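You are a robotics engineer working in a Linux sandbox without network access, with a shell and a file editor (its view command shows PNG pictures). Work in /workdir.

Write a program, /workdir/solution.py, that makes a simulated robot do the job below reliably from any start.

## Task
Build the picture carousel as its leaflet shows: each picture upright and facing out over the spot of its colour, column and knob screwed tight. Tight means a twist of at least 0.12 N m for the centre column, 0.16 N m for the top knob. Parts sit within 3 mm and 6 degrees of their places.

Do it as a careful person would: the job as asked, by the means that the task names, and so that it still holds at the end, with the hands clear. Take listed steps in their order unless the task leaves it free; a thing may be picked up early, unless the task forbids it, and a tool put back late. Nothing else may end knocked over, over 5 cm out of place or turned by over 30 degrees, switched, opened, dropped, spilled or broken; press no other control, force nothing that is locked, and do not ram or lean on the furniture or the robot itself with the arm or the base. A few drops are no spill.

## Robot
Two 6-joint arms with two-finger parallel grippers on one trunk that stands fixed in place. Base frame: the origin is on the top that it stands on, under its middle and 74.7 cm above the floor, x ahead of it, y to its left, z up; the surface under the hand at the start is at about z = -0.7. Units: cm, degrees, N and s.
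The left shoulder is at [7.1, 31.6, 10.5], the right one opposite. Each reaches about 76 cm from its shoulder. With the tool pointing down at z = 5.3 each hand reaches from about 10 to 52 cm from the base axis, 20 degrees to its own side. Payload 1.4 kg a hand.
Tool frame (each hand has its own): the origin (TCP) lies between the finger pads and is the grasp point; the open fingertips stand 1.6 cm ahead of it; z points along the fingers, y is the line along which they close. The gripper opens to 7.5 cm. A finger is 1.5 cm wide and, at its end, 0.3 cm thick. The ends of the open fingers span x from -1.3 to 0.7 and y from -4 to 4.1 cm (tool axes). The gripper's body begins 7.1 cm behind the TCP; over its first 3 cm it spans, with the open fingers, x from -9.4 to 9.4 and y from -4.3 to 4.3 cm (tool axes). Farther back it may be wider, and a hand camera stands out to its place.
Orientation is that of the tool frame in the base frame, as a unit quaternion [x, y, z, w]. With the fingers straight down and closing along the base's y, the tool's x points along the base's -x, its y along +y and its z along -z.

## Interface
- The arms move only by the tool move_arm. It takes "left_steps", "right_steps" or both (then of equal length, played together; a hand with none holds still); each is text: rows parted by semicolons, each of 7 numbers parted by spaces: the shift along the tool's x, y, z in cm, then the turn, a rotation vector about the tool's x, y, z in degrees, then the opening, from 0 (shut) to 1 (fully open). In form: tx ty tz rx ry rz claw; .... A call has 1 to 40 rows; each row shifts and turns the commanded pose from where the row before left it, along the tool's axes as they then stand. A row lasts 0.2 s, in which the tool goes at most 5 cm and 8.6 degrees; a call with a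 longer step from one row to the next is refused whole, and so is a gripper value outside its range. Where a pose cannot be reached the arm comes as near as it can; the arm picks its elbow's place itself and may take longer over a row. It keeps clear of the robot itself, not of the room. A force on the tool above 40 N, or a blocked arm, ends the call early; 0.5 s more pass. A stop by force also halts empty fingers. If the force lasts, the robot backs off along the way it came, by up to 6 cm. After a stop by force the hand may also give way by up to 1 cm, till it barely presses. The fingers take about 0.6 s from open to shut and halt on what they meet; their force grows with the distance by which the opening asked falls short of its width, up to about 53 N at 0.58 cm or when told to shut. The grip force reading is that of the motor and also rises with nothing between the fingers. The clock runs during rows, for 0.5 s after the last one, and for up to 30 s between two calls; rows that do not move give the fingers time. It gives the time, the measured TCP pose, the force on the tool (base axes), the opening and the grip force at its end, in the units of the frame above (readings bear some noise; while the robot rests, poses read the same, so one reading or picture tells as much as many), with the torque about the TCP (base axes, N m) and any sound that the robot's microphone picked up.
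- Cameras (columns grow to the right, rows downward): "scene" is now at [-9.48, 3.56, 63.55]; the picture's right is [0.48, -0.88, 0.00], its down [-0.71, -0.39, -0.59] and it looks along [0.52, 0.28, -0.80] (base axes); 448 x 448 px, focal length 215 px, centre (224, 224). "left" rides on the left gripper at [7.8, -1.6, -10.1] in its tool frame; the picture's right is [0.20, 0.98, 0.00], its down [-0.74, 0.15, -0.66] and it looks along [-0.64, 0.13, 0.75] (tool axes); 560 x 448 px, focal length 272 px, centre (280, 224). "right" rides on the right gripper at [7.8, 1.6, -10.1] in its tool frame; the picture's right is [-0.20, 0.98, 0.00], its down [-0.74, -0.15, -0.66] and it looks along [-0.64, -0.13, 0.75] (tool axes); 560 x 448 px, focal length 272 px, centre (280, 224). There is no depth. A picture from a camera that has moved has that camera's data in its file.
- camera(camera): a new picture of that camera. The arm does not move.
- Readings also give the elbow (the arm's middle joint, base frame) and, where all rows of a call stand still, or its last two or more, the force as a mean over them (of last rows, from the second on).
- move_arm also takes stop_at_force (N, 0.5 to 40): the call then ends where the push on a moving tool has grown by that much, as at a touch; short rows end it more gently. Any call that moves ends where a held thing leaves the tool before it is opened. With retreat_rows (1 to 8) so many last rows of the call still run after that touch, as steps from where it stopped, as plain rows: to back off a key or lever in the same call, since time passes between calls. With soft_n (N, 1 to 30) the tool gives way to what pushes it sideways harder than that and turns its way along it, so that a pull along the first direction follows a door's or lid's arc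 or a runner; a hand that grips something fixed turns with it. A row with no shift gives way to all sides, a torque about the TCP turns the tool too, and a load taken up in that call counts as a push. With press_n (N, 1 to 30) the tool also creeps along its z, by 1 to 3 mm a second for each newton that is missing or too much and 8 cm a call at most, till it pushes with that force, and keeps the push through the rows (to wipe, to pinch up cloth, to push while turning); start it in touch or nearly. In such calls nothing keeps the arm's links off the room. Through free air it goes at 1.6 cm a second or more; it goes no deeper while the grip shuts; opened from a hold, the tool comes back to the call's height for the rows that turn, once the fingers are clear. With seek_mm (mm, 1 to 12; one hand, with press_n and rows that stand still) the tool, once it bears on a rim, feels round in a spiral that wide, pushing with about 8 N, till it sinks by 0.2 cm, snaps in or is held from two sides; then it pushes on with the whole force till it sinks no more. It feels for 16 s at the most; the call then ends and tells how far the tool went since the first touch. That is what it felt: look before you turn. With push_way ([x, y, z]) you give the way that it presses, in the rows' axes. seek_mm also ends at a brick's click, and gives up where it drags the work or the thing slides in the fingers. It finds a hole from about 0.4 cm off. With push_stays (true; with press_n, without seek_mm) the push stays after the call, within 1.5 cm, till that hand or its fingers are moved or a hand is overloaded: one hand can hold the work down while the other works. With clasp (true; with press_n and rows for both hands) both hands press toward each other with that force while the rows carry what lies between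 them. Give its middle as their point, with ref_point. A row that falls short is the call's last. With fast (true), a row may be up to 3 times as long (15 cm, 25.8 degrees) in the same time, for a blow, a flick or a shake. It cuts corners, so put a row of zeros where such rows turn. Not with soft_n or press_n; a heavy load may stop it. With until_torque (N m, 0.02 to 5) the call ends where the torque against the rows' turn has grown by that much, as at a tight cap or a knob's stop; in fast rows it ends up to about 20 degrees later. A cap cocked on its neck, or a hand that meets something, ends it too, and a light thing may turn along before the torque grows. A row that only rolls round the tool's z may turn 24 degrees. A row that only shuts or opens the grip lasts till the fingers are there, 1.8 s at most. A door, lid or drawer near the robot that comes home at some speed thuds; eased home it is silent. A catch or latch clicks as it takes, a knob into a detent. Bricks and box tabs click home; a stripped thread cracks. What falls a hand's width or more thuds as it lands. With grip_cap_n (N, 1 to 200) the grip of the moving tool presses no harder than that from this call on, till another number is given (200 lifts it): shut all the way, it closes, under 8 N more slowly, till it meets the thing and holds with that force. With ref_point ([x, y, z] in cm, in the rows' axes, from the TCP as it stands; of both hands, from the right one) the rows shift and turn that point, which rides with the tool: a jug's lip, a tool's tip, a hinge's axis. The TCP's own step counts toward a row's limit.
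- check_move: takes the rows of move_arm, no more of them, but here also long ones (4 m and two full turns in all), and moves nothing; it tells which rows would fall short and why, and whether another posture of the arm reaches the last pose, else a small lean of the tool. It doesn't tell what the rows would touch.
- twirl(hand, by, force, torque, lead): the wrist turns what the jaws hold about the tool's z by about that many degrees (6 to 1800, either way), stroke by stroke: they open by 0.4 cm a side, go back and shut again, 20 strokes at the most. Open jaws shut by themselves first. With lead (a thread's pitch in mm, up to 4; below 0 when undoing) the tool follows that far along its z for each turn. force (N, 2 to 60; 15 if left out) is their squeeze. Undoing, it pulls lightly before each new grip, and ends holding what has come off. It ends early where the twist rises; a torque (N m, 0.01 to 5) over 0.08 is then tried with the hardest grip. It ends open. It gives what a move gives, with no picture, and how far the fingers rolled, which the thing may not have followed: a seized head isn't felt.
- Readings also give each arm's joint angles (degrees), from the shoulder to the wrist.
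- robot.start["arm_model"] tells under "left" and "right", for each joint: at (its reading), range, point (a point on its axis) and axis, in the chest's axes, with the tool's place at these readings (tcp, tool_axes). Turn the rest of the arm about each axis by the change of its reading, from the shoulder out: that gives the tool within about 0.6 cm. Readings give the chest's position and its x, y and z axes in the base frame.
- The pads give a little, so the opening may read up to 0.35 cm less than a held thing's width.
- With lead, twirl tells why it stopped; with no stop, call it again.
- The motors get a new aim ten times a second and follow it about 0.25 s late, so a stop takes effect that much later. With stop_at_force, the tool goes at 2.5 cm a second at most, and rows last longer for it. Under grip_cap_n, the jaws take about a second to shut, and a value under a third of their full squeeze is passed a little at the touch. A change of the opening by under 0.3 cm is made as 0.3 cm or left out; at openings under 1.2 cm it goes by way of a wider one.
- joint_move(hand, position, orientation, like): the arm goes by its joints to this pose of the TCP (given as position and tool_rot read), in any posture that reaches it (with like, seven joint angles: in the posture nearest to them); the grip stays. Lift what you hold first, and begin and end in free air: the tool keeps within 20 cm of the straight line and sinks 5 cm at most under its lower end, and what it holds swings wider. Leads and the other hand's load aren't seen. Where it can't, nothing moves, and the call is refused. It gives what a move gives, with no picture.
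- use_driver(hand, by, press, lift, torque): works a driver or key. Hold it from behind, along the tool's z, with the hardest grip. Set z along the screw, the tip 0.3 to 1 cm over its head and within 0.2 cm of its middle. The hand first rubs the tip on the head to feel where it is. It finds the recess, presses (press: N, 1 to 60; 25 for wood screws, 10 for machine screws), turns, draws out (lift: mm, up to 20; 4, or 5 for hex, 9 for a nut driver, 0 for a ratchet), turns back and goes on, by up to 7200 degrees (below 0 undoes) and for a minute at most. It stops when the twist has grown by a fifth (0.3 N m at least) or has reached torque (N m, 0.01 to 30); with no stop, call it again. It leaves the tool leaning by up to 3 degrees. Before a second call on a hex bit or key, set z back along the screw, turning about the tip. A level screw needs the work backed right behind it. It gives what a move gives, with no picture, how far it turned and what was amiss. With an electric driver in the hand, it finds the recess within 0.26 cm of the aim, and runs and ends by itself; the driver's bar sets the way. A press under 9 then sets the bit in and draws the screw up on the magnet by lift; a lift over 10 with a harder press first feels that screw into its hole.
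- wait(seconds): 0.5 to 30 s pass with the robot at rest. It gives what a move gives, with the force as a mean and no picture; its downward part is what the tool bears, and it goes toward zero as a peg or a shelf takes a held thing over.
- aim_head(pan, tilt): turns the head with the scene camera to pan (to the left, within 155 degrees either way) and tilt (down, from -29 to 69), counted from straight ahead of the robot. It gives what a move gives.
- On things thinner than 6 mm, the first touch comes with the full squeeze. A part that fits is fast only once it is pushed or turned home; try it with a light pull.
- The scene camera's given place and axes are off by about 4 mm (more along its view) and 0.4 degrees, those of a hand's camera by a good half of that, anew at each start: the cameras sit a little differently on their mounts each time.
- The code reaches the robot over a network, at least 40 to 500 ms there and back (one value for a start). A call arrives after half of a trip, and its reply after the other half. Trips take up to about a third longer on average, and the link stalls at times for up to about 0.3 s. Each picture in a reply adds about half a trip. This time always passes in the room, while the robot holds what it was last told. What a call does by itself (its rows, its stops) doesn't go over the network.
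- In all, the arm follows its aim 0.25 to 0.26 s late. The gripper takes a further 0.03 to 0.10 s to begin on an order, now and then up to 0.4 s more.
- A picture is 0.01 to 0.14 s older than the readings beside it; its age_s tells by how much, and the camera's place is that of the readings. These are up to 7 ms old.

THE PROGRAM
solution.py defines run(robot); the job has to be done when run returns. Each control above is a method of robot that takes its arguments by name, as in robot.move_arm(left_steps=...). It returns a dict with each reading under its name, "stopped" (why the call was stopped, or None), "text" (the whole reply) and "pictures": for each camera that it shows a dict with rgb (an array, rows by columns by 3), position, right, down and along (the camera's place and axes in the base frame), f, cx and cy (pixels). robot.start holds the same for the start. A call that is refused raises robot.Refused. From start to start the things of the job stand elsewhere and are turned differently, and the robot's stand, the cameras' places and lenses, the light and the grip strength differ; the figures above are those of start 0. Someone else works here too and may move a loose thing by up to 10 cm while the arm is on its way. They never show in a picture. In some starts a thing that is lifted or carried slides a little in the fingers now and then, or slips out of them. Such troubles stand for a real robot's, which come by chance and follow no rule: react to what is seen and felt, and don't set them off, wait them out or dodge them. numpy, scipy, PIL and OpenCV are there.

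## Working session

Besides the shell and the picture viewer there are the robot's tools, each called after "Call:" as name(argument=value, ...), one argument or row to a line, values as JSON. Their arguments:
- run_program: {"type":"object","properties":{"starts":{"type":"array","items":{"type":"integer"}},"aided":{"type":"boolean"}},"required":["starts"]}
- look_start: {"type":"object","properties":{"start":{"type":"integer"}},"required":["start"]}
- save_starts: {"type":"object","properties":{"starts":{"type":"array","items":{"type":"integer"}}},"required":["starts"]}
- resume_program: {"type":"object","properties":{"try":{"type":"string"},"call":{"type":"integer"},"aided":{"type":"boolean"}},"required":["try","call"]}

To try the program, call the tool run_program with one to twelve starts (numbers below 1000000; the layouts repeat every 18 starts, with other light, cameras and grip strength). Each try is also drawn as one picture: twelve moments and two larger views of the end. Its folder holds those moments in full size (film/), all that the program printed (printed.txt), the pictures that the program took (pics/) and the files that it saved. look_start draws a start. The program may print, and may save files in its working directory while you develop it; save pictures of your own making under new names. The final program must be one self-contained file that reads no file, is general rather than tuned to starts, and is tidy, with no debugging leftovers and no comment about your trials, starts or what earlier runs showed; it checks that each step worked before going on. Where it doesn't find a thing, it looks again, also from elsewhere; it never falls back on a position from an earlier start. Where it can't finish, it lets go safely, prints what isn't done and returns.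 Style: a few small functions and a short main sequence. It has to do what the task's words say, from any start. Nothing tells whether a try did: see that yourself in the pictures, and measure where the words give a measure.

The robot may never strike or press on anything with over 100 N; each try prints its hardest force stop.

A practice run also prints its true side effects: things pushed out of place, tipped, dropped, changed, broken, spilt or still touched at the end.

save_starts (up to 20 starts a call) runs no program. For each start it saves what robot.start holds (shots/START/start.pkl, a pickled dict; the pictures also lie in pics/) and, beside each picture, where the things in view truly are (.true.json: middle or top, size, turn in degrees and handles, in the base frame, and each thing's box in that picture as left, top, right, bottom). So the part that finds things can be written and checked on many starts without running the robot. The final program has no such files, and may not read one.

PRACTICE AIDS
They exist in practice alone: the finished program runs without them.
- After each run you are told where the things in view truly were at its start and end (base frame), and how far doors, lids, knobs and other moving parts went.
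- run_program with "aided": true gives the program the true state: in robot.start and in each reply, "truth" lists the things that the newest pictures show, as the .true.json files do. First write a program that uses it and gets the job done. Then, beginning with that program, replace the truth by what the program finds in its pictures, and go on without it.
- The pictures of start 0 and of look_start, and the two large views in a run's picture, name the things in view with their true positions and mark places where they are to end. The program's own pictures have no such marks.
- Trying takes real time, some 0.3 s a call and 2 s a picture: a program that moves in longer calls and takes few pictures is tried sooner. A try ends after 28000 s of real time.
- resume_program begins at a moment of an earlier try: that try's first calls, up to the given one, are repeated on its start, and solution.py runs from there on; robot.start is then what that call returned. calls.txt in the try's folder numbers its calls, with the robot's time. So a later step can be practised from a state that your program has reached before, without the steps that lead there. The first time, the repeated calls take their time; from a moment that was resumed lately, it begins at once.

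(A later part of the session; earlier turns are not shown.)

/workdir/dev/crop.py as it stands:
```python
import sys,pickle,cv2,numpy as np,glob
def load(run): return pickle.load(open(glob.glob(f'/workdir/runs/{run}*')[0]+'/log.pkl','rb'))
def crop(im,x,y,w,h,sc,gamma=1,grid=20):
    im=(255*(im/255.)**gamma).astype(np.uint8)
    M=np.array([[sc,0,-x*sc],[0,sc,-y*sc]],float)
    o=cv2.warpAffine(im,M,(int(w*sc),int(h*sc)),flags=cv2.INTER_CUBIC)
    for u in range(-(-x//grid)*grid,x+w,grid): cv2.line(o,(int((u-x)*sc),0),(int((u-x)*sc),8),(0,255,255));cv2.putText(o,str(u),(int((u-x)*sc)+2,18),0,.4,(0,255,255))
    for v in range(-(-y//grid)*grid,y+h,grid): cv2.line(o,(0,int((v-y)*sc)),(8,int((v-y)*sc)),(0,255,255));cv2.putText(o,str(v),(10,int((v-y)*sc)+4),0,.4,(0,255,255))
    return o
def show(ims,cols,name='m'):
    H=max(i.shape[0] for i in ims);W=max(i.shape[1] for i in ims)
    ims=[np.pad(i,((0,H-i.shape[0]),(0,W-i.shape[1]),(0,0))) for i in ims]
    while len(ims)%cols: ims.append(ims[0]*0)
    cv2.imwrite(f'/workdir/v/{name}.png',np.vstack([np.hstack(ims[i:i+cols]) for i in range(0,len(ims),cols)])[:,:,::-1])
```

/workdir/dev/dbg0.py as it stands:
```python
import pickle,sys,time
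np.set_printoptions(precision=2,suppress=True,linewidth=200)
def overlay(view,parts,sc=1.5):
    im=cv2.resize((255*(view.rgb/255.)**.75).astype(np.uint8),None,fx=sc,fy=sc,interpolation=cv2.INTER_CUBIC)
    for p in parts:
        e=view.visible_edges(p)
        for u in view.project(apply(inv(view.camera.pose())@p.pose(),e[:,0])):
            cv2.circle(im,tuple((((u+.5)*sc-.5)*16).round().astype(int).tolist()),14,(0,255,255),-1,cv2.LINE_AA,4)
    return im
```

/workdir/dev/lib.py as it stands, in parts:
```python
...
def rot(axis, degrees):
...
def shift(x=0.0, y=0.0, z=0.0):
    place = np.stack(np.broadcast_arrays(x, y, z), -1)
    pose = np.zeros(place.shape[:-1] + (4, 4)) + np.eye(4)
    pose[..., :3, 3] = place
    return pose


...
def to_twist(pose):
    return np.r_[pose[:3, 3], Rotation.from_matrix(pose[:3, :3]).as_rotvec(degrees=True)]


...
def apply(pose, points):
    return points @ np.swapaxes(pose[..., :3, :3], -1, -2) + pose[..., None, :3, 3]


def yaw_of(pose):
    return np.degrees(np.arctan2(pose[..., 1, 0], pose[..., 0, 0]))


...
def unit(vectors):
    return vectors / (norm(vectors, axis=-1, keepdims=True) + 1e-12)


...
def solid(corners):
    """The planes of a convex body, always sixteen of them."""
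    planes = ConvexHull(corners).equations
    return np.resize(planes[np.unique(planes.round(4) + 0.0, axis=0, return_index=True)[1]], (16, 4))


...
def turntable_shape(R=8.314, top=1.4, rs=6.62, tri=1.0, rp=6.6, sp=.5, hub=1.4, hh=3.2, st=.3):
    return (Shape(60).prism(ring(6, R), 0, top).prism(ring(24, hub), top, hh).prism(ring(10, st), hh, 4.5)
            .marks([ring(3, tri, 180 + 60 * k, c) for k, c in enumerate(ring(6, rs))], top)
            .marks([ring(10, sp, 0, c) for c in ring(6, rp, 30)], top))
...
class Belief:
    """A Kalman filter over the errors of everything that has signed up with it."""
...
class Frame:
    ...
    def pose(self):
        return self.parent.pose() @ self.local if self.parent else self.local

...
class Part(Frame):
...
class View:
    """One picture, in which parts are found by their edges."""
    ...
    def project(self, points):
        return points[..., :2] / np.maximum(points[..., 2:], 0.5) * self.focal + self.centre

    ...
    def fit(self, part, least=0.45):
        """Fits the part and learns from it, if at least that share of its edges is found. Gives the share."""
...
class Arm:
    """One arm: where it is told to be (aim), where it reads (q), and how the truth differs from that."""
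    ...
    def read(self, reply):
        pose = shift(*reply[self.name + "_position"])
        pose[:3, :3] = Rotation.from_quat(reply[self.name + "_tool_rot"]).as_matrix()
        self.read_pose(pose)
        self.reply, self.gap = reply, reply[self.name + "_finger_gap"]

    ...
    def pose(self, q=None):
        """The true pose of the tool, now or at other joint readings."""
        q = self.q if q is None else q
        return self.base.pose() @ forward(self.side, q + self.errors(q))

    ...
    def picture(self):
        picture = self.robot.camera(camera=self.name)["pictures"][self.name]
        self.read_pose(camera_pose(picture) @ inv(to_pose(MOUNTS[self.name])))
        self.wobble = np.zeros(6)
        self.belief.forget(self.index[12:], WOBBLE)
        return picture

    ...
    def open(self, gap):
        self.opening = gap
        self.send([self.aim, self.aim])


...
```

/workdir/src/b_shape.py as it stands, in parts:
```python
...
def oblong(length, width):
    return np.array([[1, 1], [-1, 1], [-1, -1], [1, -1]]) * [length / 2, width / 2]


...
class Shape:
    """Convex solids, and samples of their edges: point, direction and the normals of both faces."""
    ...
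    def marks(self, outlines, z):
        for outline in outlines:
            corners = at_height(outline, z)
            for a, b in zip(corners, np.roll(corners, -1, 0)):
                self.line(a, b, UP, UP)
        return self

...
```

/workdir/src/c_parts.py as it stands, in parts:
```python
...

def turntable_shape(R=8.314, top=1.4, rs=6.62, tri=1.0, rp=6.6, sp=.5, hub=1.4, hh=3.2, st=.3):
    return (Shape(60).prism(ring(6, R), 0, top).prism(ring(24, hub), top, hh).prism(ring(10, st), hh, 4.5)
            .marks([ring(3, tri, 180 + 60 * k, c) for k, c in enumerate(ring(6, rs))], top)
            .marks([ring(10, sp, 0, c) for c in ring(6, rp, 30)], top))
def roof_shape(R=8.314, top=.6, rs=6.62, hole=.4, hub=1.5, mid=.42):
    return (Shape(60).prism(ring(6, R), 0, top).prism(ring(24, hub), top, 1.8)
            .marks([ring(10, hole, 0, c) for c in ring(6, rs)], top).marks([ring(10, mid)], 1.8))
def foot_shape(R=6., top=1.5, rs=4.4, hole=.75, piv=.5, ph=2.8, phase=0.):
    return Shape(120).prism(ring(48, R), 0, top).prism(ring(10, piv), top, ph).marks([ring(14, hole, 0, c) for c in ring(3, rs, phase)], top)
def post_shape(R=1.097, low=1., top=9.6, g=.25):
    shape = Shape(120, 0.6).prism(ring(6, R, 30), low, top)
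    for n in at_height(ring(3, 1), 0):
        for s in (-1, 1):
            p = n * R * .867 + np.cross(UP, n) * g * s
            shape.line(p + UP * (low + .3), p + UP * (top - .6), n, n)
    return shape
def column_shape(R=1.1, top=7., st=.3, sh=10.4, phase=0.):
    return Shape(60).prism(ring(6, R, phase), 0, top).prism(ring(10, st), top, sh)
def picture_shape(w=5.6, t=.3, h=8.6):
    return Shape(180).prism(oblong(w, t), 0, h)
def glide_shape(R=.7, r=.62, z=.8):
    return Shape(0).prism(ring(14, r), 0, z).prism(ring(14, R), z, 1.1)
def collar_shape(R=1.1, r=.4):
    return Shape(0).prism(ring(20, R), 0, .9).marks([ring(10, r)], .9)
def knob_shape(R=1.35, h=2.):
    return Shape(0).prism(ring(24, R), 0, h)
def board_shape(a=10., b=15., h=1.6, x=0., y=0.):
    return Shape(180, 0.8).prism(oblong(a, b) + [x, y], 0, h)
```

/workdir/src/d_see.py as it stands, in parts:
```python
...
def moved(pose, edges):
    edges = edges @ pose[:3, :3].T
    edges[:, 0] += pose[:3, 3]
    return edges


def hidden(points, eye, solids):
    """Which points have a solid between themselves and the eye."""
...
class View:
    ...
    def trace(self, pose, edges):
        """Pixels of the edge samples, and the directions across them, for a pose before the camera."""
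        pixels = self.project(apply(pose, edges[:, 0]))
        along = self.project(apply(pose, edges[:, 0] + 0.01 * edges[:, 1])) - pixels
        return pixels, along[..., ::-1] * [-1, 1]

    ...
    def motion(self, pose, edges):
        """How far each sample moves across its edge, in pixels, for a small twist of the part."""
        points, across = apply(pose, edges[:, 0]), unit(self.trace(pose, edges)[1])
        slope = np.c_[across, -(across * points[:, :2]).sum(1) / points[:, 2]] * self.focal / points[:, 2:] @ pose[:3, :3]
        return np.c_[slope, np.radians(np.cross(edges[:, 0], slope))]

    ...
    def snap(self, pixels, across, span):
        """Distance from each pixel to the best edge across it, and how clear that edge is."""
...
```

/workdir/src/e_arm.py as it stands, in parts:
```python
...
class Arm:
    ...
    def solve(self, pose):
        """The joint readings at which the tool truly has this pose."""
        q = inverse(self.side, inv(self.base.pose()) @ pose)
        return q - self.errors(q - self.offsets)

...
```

View /workdir/v/m.png

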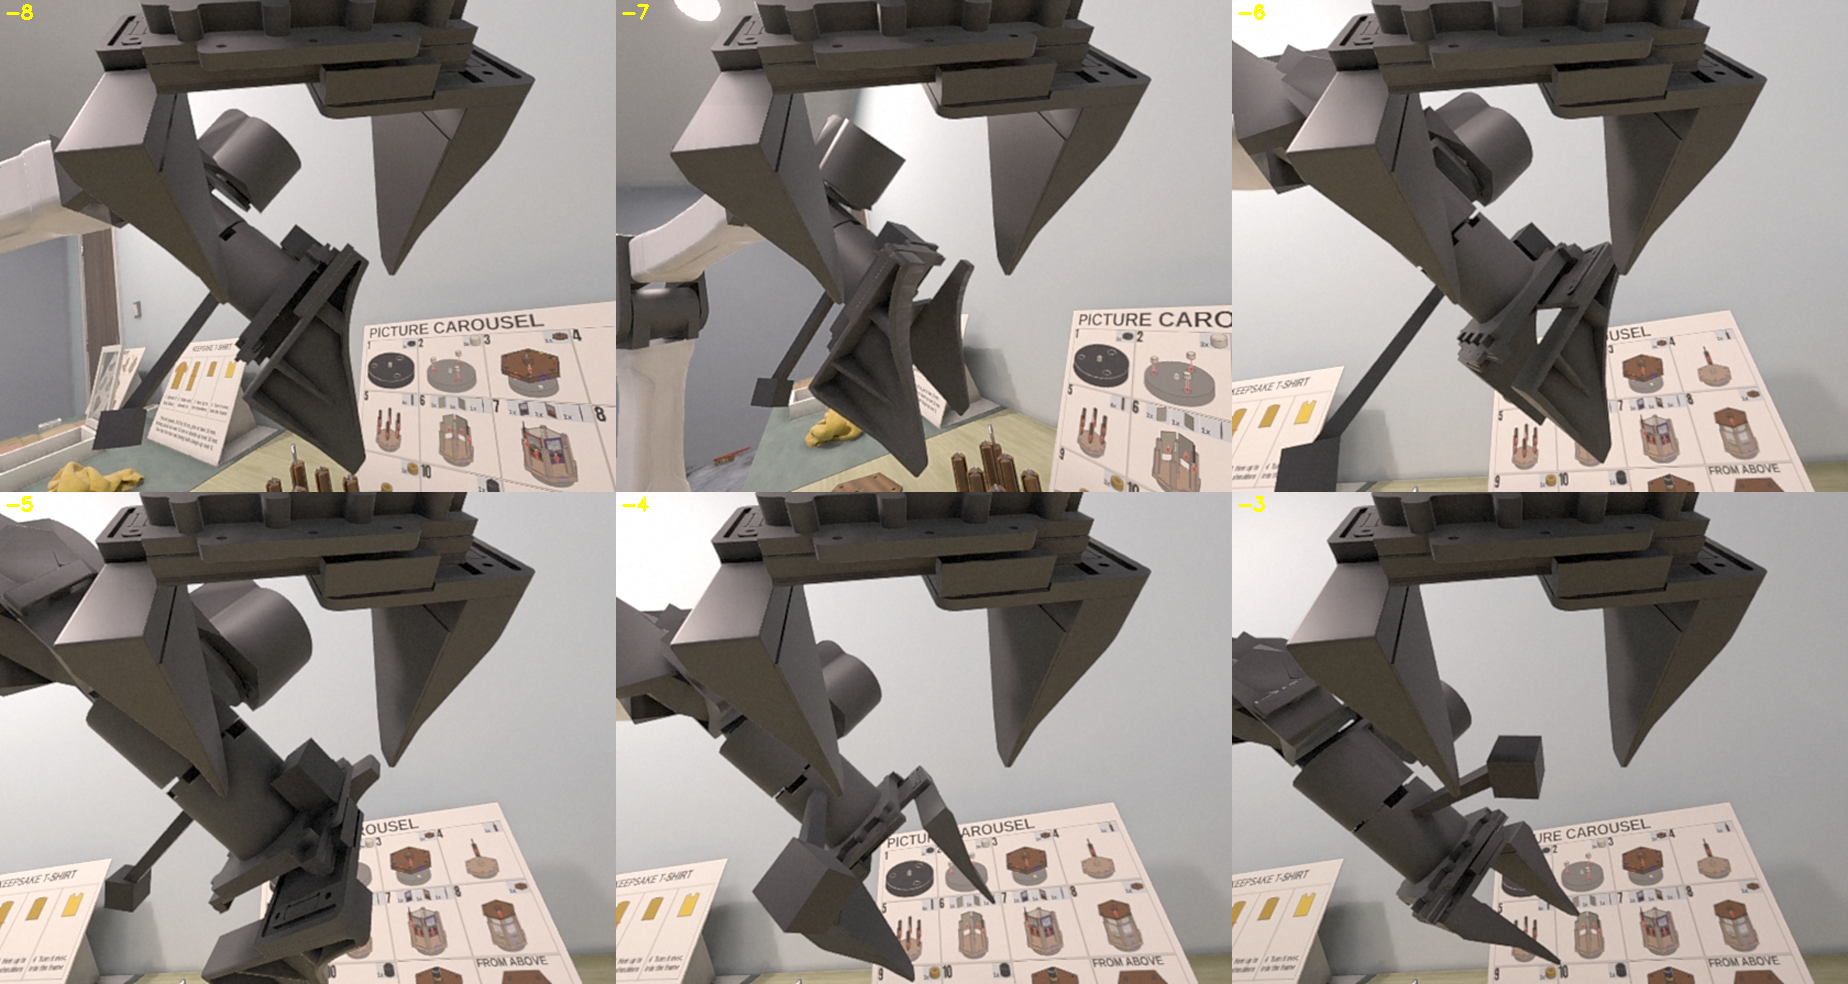

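```bash
cd /workdir/dev; cat > rep.py <<'E'
from lib import *
import glob,inspect
from crop import show
from scipy.optimize import least_squares
truth,shots,start=pickle.load(open('/workdir/runs/010_start10/log.pkl','rb'))
class Rb:
    def camera(self,camera): return {'pictures':{camera:self.p}}
robot=Rb();robot.start=start;B=Belief();arms=[Arm(robot,B,n) for n in ('left','right')];L,R=arms
T=lambda n:[shift(*t['centre'][:2])@rot('z',t['yaw']) for t in truth.values() if n in t['name']]
tt=Part(B,'turntable',turntable_shape(),None,T('turntable')[0],[.03,.03,.01,.05,.05,.3]);parts=[tt]
solids=lambda:np.concatenate([p.solids() for p in parts+arms])
def view(i):
    p=robot.p=shots[i]
    for a,s in zip(arms,p['state']):a.q,a.aim,a.gap=s
    a=L if p['cam']=='left' else R
    return View(a.picture(),a.camera,solids)
def rect(v,T,S,n=800):
    g=(np.arange(n)-n/2)*2*S/n;X,Y=np.meshgrid(g,-g);P=np.c_[X.ravel(),Y.ravel(),0*X.ravel()]
    uv=v.project(apply(inv(v.camera.pose())@T,P)).astype(np.float32).reshape(n,n,2);o=cv2.remap((255*(v.rgb/255.)**.55).astype(np.uint8),uv,None,cv2.INTER_CUBIC)
    for k in range(-int(S),int(S)+1):
        for j in range(-int(S),int(S)+1): cv2.circle(o,(int(n/2+k*n/2/S),int(n/2+j*n/2/S)),1+(k%5==0 and j%5==0)*2,(0,255,255),-1)
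    return o
if __name__=='__main__':
    for i in range(31): view(i).fit(tt)
    ims=[]
    v=view(31);ims.append(rect(v,L.pose()@shift(0,-3.9,-10)@rot('x',-90),15))
    v=view(37);ims.append(rect(v,L.pose()@shift(0,-1.7,0)@rot('x',-90),5));print(L.gap)
    v=view(36);ims.append(rect(v,L.pose()@shift(.5,0,-5)@rot('z',90)@rot('x',-90),8))
    v=view(38);ims.append(rect(v,L.pose()@shift(0.5,0,-5)@rot('z',90)@rot('x',-90),8));print(to_twist(L.camera.local),to_twist(R.camera.local))
    show(ims,2)
E
export OMP_NUM_THREADS=1; python3 rep.py
```

```text
2.97
[  7.91  -1.53 -10.15 -34.37 -27.83  74.74] [  7.96   1.77 -10.19 -29.39 -36.24  96.74]
```

View /workdir/v/m.png

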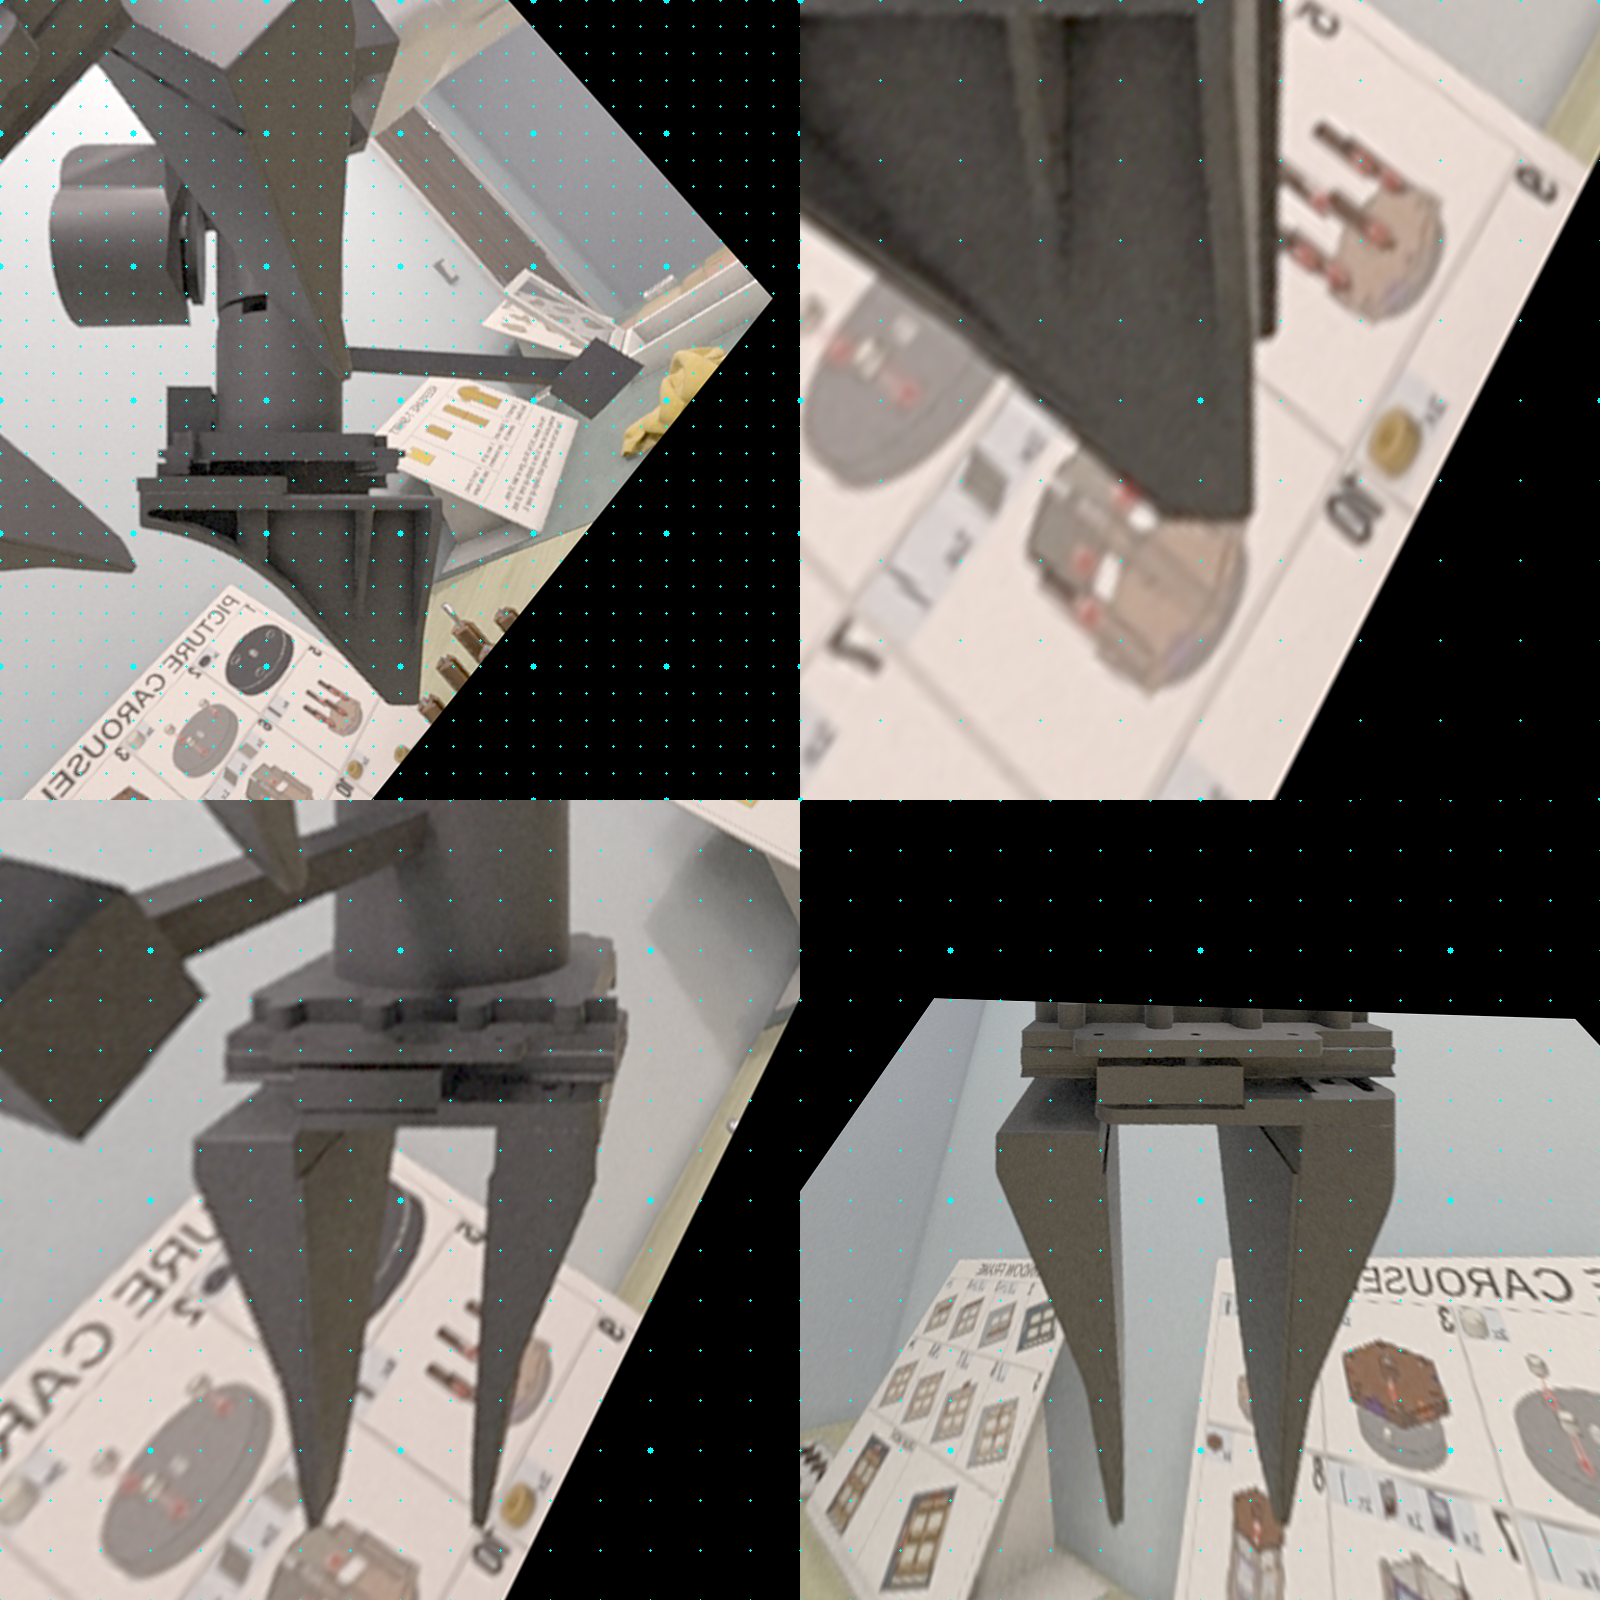

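```bash
cd /workdir/dev; python3 - <<'E'
import re
s=open('../src/c_parts.py').read()
s='''FINGER = np.array([solid([(x, y, z) for z, xs, ys in sections for x in xs for y in ys]) for sections in (
    [(1.7, (-0.6, 0.8), (-0.08, 0.4)), (-1.3, (-2.7, 0.9), (0.0, 0.85))],
    [(-1.3, (-2.7, 0.9), (0.0, 0.9)), (-7.0, (-8.5, 1.3), (0.2, 3.3))])])
PALM = np.array([solid([(x, y, z) for x in (-9.4, 0.6) for y in (-6, 6) for z in (-6.3, -25)])])
'''+s[s.index('\n\ndef turntable'):]
open('../src/c_parts.py','w').write(s)
E
cat ../src/{a_math,b_shape,c_parts,d_see,e_arm}.py dbg0.py > lib.py
cat > t.py <<'E'
from rep import *
for i in range(31): view(i).fit(tt)
print([(i,s['tag']) for i,s in enumerate(shots)][5:31])
rack=shift(*np.mean([t[:3,3] for t in T('post')],0))@rot('z',yaw_of(T('post')[0])+60)
prack=shift(*np.mean([t[:3,3] for t in T('picture')],0))@rot('z',yaw_of(T('picture')[0])+90);print(len(T('post')),len(T('picture')))
tray=T('glide')[2]@rot('z',-90)
print({k:(t['size'],t['foot_top_z'],t['yaw']) for k,t in truth.items() if 'picture' not in k[0] and 'post' not in k[0]})
show([rect(view(16),T('foot')[0]@shift(0,0,1.5),7,600),rect(view(10),rack@shift(0,0,1.6),10,600),rect(view(11),rack@shift(0,0,1.6),10,600),rect(view(20),prack@shift(0,0,1.6),13,600),rect(view(21),prack@shift(0,0,1.6),13,600),rect(view(24),tray@shift(0,0,.8),13,600)],3)
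E
python3 t.py
```

```text
[(5, 'cal'), (6, 'foot'), (7, 'foot'), (8, 'foot'), (9, 'foot'), (10, 'post'), (11, 'post'), (12, 'post'), (13, 'cal'), (14, 'cal'), (15, 'cal'), (16, 'foot'), (17, 'foot'), (18, 'foot'), (19, 'picture'), (20, 'picture'), (21, 'picture'), (22, 'picture'), (23, 'glide'), (24, 'glide'), (25, 'glide'), (26, 'glide'), (27, 'collar'), (28, 'collar'), (29, 'collar'), (30, 'collar')]
6 6
{('carousel foot', 20, -3): ([12.0, 12.0, 3.0], [-0.7, 2.3], -66.0), ('nylon glide', 45, -15): ([1.4, 1.4, 1.1], [-0.3, 0.8], 86.0), ('nylon glide', 45, -18): ([1.4, 1.4, 1.1], [-0.3, 0.8], 86.0), ('nylon glide', 45, -22): ([1.4, 1.4, 1.1], [-0.3, 0.8], 86.0), ('turntable', 29, 19): ([16.6, 14.4, 4.5], [-0.7, 3.8], 13.0), ('carousel roof', 32, 41): ([16.6, 14.4, 1.8], [-0.7, 1.1], 107.0), ('brass collar', 45, -26): ([2.2, 2.2, 0.9], [-0.3, 0.6], 86.0)}
```

View /workdir/v/m.png

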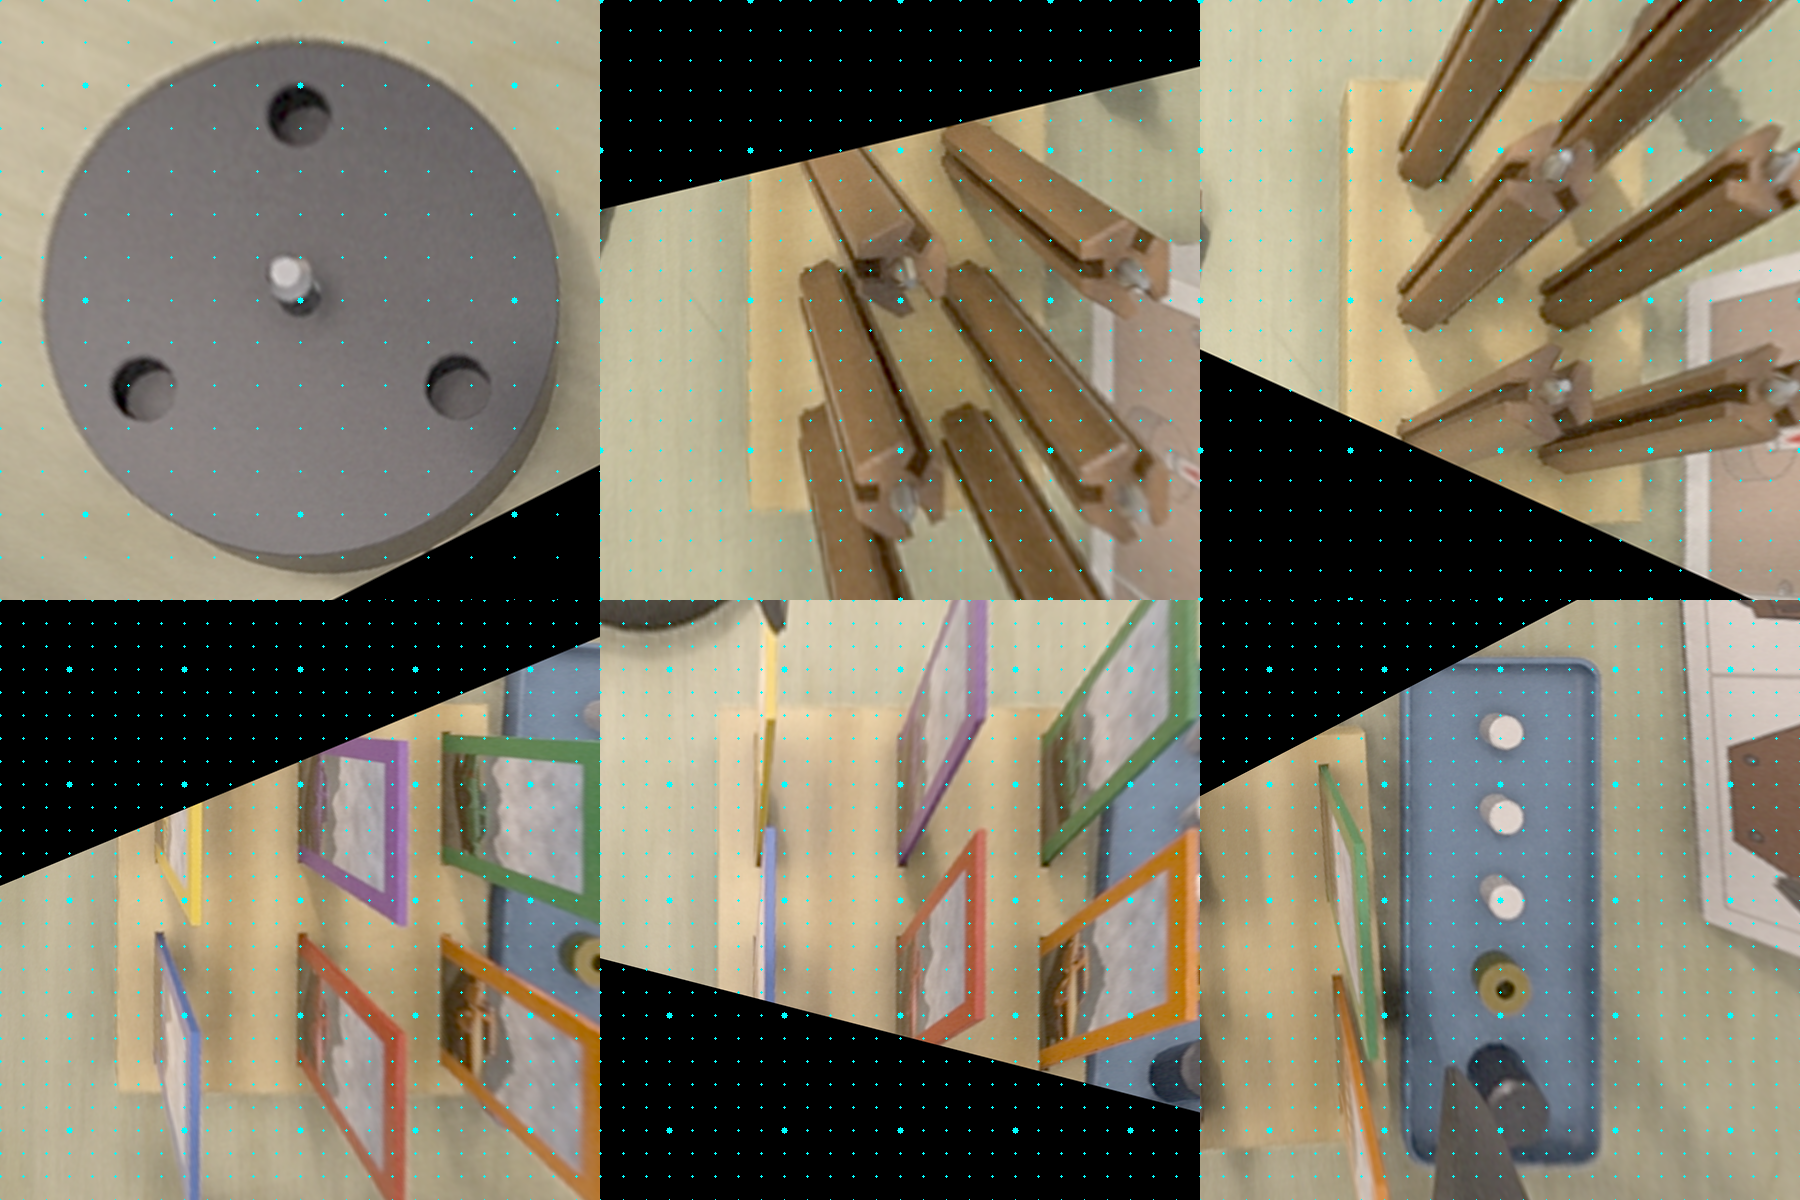

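```bash
cd /workdir/dev; cat > fitshape.py <<'E'
from rep import *
def fitshape(part,builder,init,views,keys=None,own=True):
    keys=keys or list(init);x=np.r_[[init[k] for k in keys],np.zeros(3)];n=len(keys)
    P0=part.pose()
    def edges(x): return moved(P0@shift(x[n],x[n+1])@rot('z',x[n+2]),builder(**{**init,**dict(zip(keys,x))}).edges)
    for span in (5,3,2,2):
        E=edges(x);part.shape=builder(**{**init,**dict(zip(keys,x))});dE=[]
        for e in np.eye(n+3):
            E1=edges(x+e*1e-6);s=1e-6
            if E1.shape!=E.shape:E1=edges(x-e*1e-6);s=-1e-6
            dE.append((E1[:,0]-E[:,0])/s if E1.shape==E.shape else 0*E[:,0])
        A=np.eye(n+3)*.5;b=np.zeros(n+3)
        for v,C,so in views:
            sight=unit(C[:3,3]-E[:,0]);f=(E[:,2:]*sight[:,None]).sum(2)>0;bend=(E[:,2]*E[:,3]).sum(1)
            u,ac=v.trace(inv(C),E);ok=np.where((bend>.8)&(bend<.9999),f[:,0]!=f[:,1],f.any(1))&(u>5).all(1)&(u<[554,442]).all(1)&~hidden(E[:,0],C[:3,3],np.concatenate([so]+[p.solids() for p in parts]))
            if ok.sum()<12 or norm(C[:3,3]-P0[:3,3])>36:continue
            ac=unit(ac[ok]);g,w=v.snap(u[ok],ac,span);w=w/(1+(g*3/span)**2)
            J=np.array([((v.project(apply(inv(C),E[ok,0]+d[ok]*1e-3))-u[ok])*ac).sum(1)/1e-3 for d in dE]).T
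            K=v.motion(inv(C)@P0,moved(inv(P0),E[ok]))*[.05,.05,.04,.1,.1,.1];W=np.diag(w/.25);W=W-W@K@inv(np.eye(6)+K.T@W@K)@K.T@W
            A+=J.T@W@J;b+=J.T@W@g
        x+=np.linalg.solve(A,b)
    print(part.name,{k:f'{v:.3f}~{s:.2f}' for k,v,s in zip(keys,x,np.sqrt(np.diag(inv(A))))},x[n:])
D=lambda f:{k:v.default for k,v in inspect.signature(f).parameters.items()}
if __name__=='__main__':
  for i in range(31): view(i).fit(tt)
  def add(n,s,par,P,d):
    p=Part(B,n,s,par,P,d);parts.append(p);return p
  d=[.03,.03,.01,.05,.05,.3]
  rack=add('rack',board_shape(9.8,14.6),None,shift(*np.mean([t[:3,3] for t in T('post')],0))@rot('z',yaw_of(T('post')[0])+60),d)
  prack=add('prack',board_shape(16,16.8),None,shift(*np.mean([t[:3,3] for t in T('picture')],0))@rot('z',yaw_of(T('picture')[0])+90),d)
  tray=add('tray',board_shape(8.6,22,.4,0,-.4),None,T('glide')[2]@rot('z',-90),d)
  foot=add('foot',foot_shape(rs=4.25,phase=90),None,T('foot')[0],d);roof=add('roof',roof_shape(),None,T('roof')[0],d)
  posts=[add('post',post_shape(),None,P@shift(0,0,.6),d) for P in T('post')];pics=[add('pic',picture_shape(),None,P@shift(0,0,.4),d) for P in T('picture')]
  gl=[add('glide',glide_shape(),None,P@shift(0,0,.4),d) for P in T('glide')];col=add('collar',collar_shape(),None,T('collar')[0]@shift(0,0,.4),d);knob=add('knob',knob_shape(),None,tray.pose()@shift(0,-7.4,.4),d)
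  print([to_twist(inv(tray.pose())@g.pose()) for g in gl+[col]])
  views=[]
  for i in range(31):
    v=view(i);v.fit(tt);views.append((v,v.camera.pose(),v.camera.parent.solids()))
  fitshape(tt,turntable_shape,D(turntable_shape),views)
  fitshape(roof,roof_shape,D(roof_shape),views)
  fitshape(foot,foot_shape,dict(D(foot_shape),rs=4.25,phase=90),views,['R','top','rs','hole','piv','ph'])
  fitshape(rack,board_shape,dict(a=9.8,b=14.6,h=1.6),views)
  fitshape(prack,board_shape,dict(a=16,b=16.8,h=1.6),views)
  for p in posts[:3]:fitshape(p,post_shape,D(post_shape),views)
  for p in gl:fitshape(p,glide_shape,D(glide_shape),views)
  fitshape(col,collar_shape,D(collar_shape),views);fitshape(knob,knob_shape,D(knob_shape),views)
  fitshape(tray,lambda a,b,h:Shape(180).marks([oblong(a,b)+[0,-.4]],h),dict(a=8.6,b=22,h=.8),views)
  show([overlay(view(i),parts,1.5)[::-1,::-1] for i in (0,11,21,25)],2)
E
python3 fitshape.py
```

```text
[array([-0.  ,  7.22,  0.4 ,  0.  ,  0.  , 90.  ]), array([-0.05,  3.61,  0.4 ,  0.  ,  0.  , 90.  ]), array([ 0. ,  0. ,  0.4,  0. ,  0. , 90. ]), array([-0.03, -3.81,  0.4 ,  0.  ,  0.  , 90.  ])]
turntable {'R': '8.292~0.01', 'top': '1.443~0.01', 'rs': '6.616~0.01', 'tri': '0.919~0.00', 'rp': '6.579~0.01', 'sp': '0.531~0.00', 'hub': '1.384~0.00', 'hh': '3.207~0.01', 'st': '0.329~0.01'} [-0.02  0.    0.02]
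roof {'R': '8.230~0.02', 'top': '0.517~0.02', 'rs': '6.544~0.01', 'hole': '0.359~0.01', 'hub': '1.442~0.05', 'mid': '0.420~1.41'} [-0.02  0.2   0.66]
foot {'R': '5.984~0.01', 'top': '1.643~0.02', 'rs': '4.198~0.01', 'hole': '0.754~0.00', 'piv': '0.391~0.01', 'ph': '2.731~0.03'} [-0.04  0.03  0.48]
rack {'a': '9.925~0.02', 'b': '14.824~0.03', 'h': '1.480~0.02'} [-0.17  0.11 -0.32]
prack {'a': '16.031~0.03', 'b': '17.000~0.04', 'h': '1.439~0.04'} [ 0.1   0.01 -0.36]
post {'R': '1.083~0.01', 'low': '0.777~1.41', 'top': '9.400~0.03', 'g': '0.237~0.02'} [-0.04  0.08  1.7 ]
post {'R': '1.080~0.01', 'low': '0.836~1.41', 'top': '9.420~0.03', 'g': '0.122~0.01'} [0.01 0.14 5.24]
post {'R': '1.102~0.00', 'low': '0.790~1.41', 'top': '9.413~0.03', 'g': '0.189~0.00'} [-0.02  0.03 -0.36]
glide {'R': '0.678~0.01', 'r': '0.641~0.01', 'z': '0.976~0.02'} [-0.03  0.1   0.51]
glide {'R': '0.677~0.01', 'r': '0.654~0.01', 'z': '1.024~0.02'} [-0.1   0.09  0.36]
glide {'R': '0.673~0.01', 'r': '0.643~0.01', 'z': '0.968~0.02'} [ 0.02  0.14 -0.04]
collar {'R': '1.090~0.00', 'r': '0.422~0.01'} [0.12 0.03 0.23]
knob {'R': '1.296~0.01', 'h': '1.801~0.03'} [-0.03 -0.39  0.69]
tray {'a': '8.489~0.02', 'b': '21.995~0.04', 'h': '0.751~0.04'} [ 0.13 -0.14  0.09]
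```

View /workdir/v/m.png

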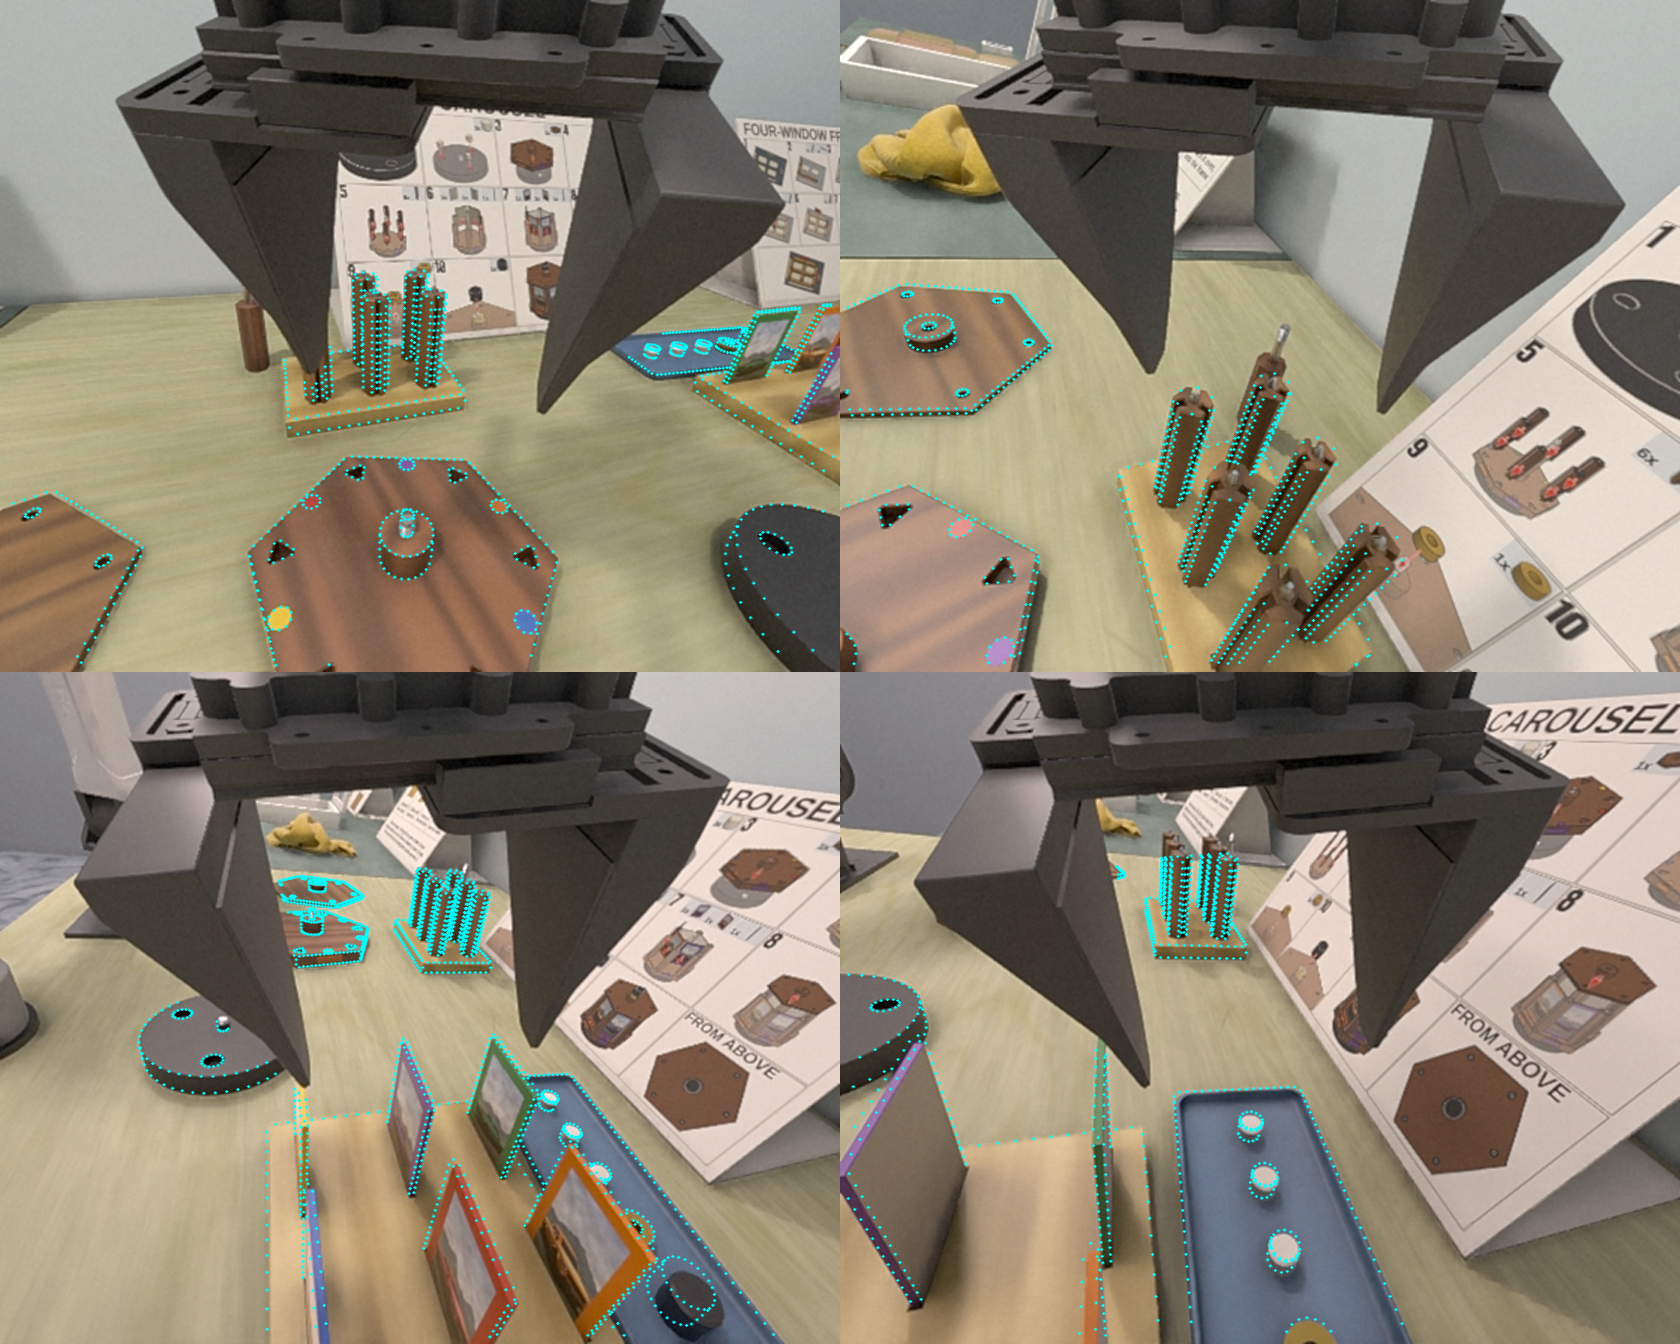

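Call:
save_starts(
  starts=[18,19,20,21,22,23,24,25,26,27,28,29,30,31,32,33,34,35,48,51],
)

```text
shots/18: start.pkl, pics/000_scene.true.json, pics/000_right.true.json, pics/000_left.true.json
shots/19: start.pkl, pics/000_scene.true.json, pics/000_right.true.json, pics/000_left.true.json
shots/20: start.pkl, pics/000_scene.true.json, pics/000_right.true.json, pics/000_left.true.json
shots/21: start.pkl, pics/000_scene.true.json, pics/000_right.true.json, pics/000_left.true.json
shots/22: start.pkl, pics/000_scene.true.json, pics/000_right.true.json, pics/000_left.true.json
shots/23: start.pkl, pics/000_scene.true.json, pics/000_right.true.json, pics/000_left.true.json
shots/24: start.pkl, pics/000_scene.true.json, pics/000_right.true.json, pics/000_left.true.json
shots/25: start.pkl, pics/000_scene.true.json, pics/000_right.true.json, pics/000_left.true.json
shots/26: start.pkl, pics/000_scene.true.json, pics/000_right.true.json, pics/000_left.true.json
shots/27: start.pkl, pics/000_scene.true.json, pics/000_right.true.json, pics/000_left.true.json
shots/28: start.pkl, pics/000_scene.true.json, pics/000_right.true.json, pics/000_left.true.json
shots/29: start.pkl, pics/000_scene.true.json, pics/000_right.true.json, pics/000_left.true.json
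start 30: the simulator could not run this start; take another
shots/31: start.pkl, pics/000_scene.true.json, pics/000_right.true.json, pics/000_left.true.json
shots/32: start.pkl, pics/000_scene.true.json, pics/000_right.true.json, pics/000_left.true.json
shots/33: start.pkl, pics/000_scene.true.json, pics/000_right.true.json, pics/000_left.true.json
shots/34: start.pkl, pics/000_scene.true.json, pics/000_right.true.json, pics/000_left.true.json
shots/35: start.pkl, pics/000_scene.true.json, pics/000_right.true.json, pics/000_left.true.json
shots/48: start.pkl, pics/000_scene.true.json, pics/000_right.true.json, pics/000_left.true.json
shots/51: start.pkl, pics/000_scene.true.json, pics/000_right.true.json, pics/000_left.true.json
```

```bash
cd /workdir/dev; cat > t.py <<'E'
from fitshape import *
for i in range(13): view(i).fit(tt)
col=Part(B,'column',column_shape(),None,shift(52,29),[3,3,.01,.05,.05,20]);parts.append(col)
for i in (1,2,0,3,4,5,12,10):
    print(i,view(i).fit(col),to_twist(col.pose()))
views=[]
for i in range(13):
    v=view(i);v.fit(tt);views.append((v,v.camera.pose(),v.camera.parent.solids()))
fitshape(col,column_shape,D(column_shape),views,['R','top','st','sh'])
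from crop import crop,load
l,s=load('009')
ims=[]
for i in (12,11):
    v=view(i);d=col.pose()[:3,3]-v.camera.pose()[:3,3];ims.append(rect(v,shift(*col.pose()[:2,3],5)@rot('z',np.degrees(np.arctan2(d[1],d[0]))-90)@rot('x',90),6,500))
v=view(5);d=tt.pose()[:3,3]-v.camera.pose()[:3,3];ims.append(rect(v,shift(*tt.pose()[:2,3],3)@rot('z',np.degrees(np.arctan2(d[1],d[0]))-90)@rot('x',90),3,500))
ims.append(crop(s[0]['rgb'],360,110,100,100,5,.6)[::-1,::-1]);ims.append(crop(s[1]['rgb'],310,80,100,100,5,.6)[::-1,::-1]);ims.append(crop(shots[31]['rgb'][::-1,::-1],325,300,235,148,2.1,1.2))
show(ims,3)
import json
print([t for c in ('scene','left') for t in json.load(open(f'/workdir/shots/11/pics/000_{c}.true.json'))['things'] if 'column' in t['name']])
E
python3 t.py
```

```text
1 0.0 [52. 29.  0.  0.  0.  0.]
2 0.5213654603398389 [ 52.95  27.14  -0.     0.    -0.   -39.97]
0 0.5003752487999595 [ 53.01  27.37   0.    -0.    -0.   -41.12]
3 0.5478884216051847 [ 53.07  27.3   -0.     0.    -0.   -41.52]
4 0.5369841677422362 [ 53.09  27.34  -0.     0.    -0.01 -41.51]
5 0.0 [ 53.09  27.34  -0.     0.    -0.01 -41.51]
12 0.5551831423382331 [ 53.04  27.35  -0.     0.    -0.01 -43.89]
10 0.0 [ 53.04  27.35  -0.     0.    -0.01 -43.89]
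column {'R': '1.241~0.02', 'top': '6.768~0.05', 'st': '0.012~0.02', 'sh': '10.311~0.05'} [ 0.13 -0.   -4.25]
[{'name': 'centre column', 'centre': [46.8, 70.1, 4.8], 'size': [2.2, 2.2, 10.4], 'yaw': -120.0, 'tilt': 0, 'foot_top_z': [-0.4, 9.9], 'box': [186, 147, 191, 166]}, {'name': 'centre column', 'centre': [46.8, 70.1, 4.8], 'size': [2.2, 2.2, 10.4], 'yaw': -120.0, 'tilt': 0, 'foot_top_z': [-0.4, 9.9], 'box': [273, 319, 290, 369]}]
```

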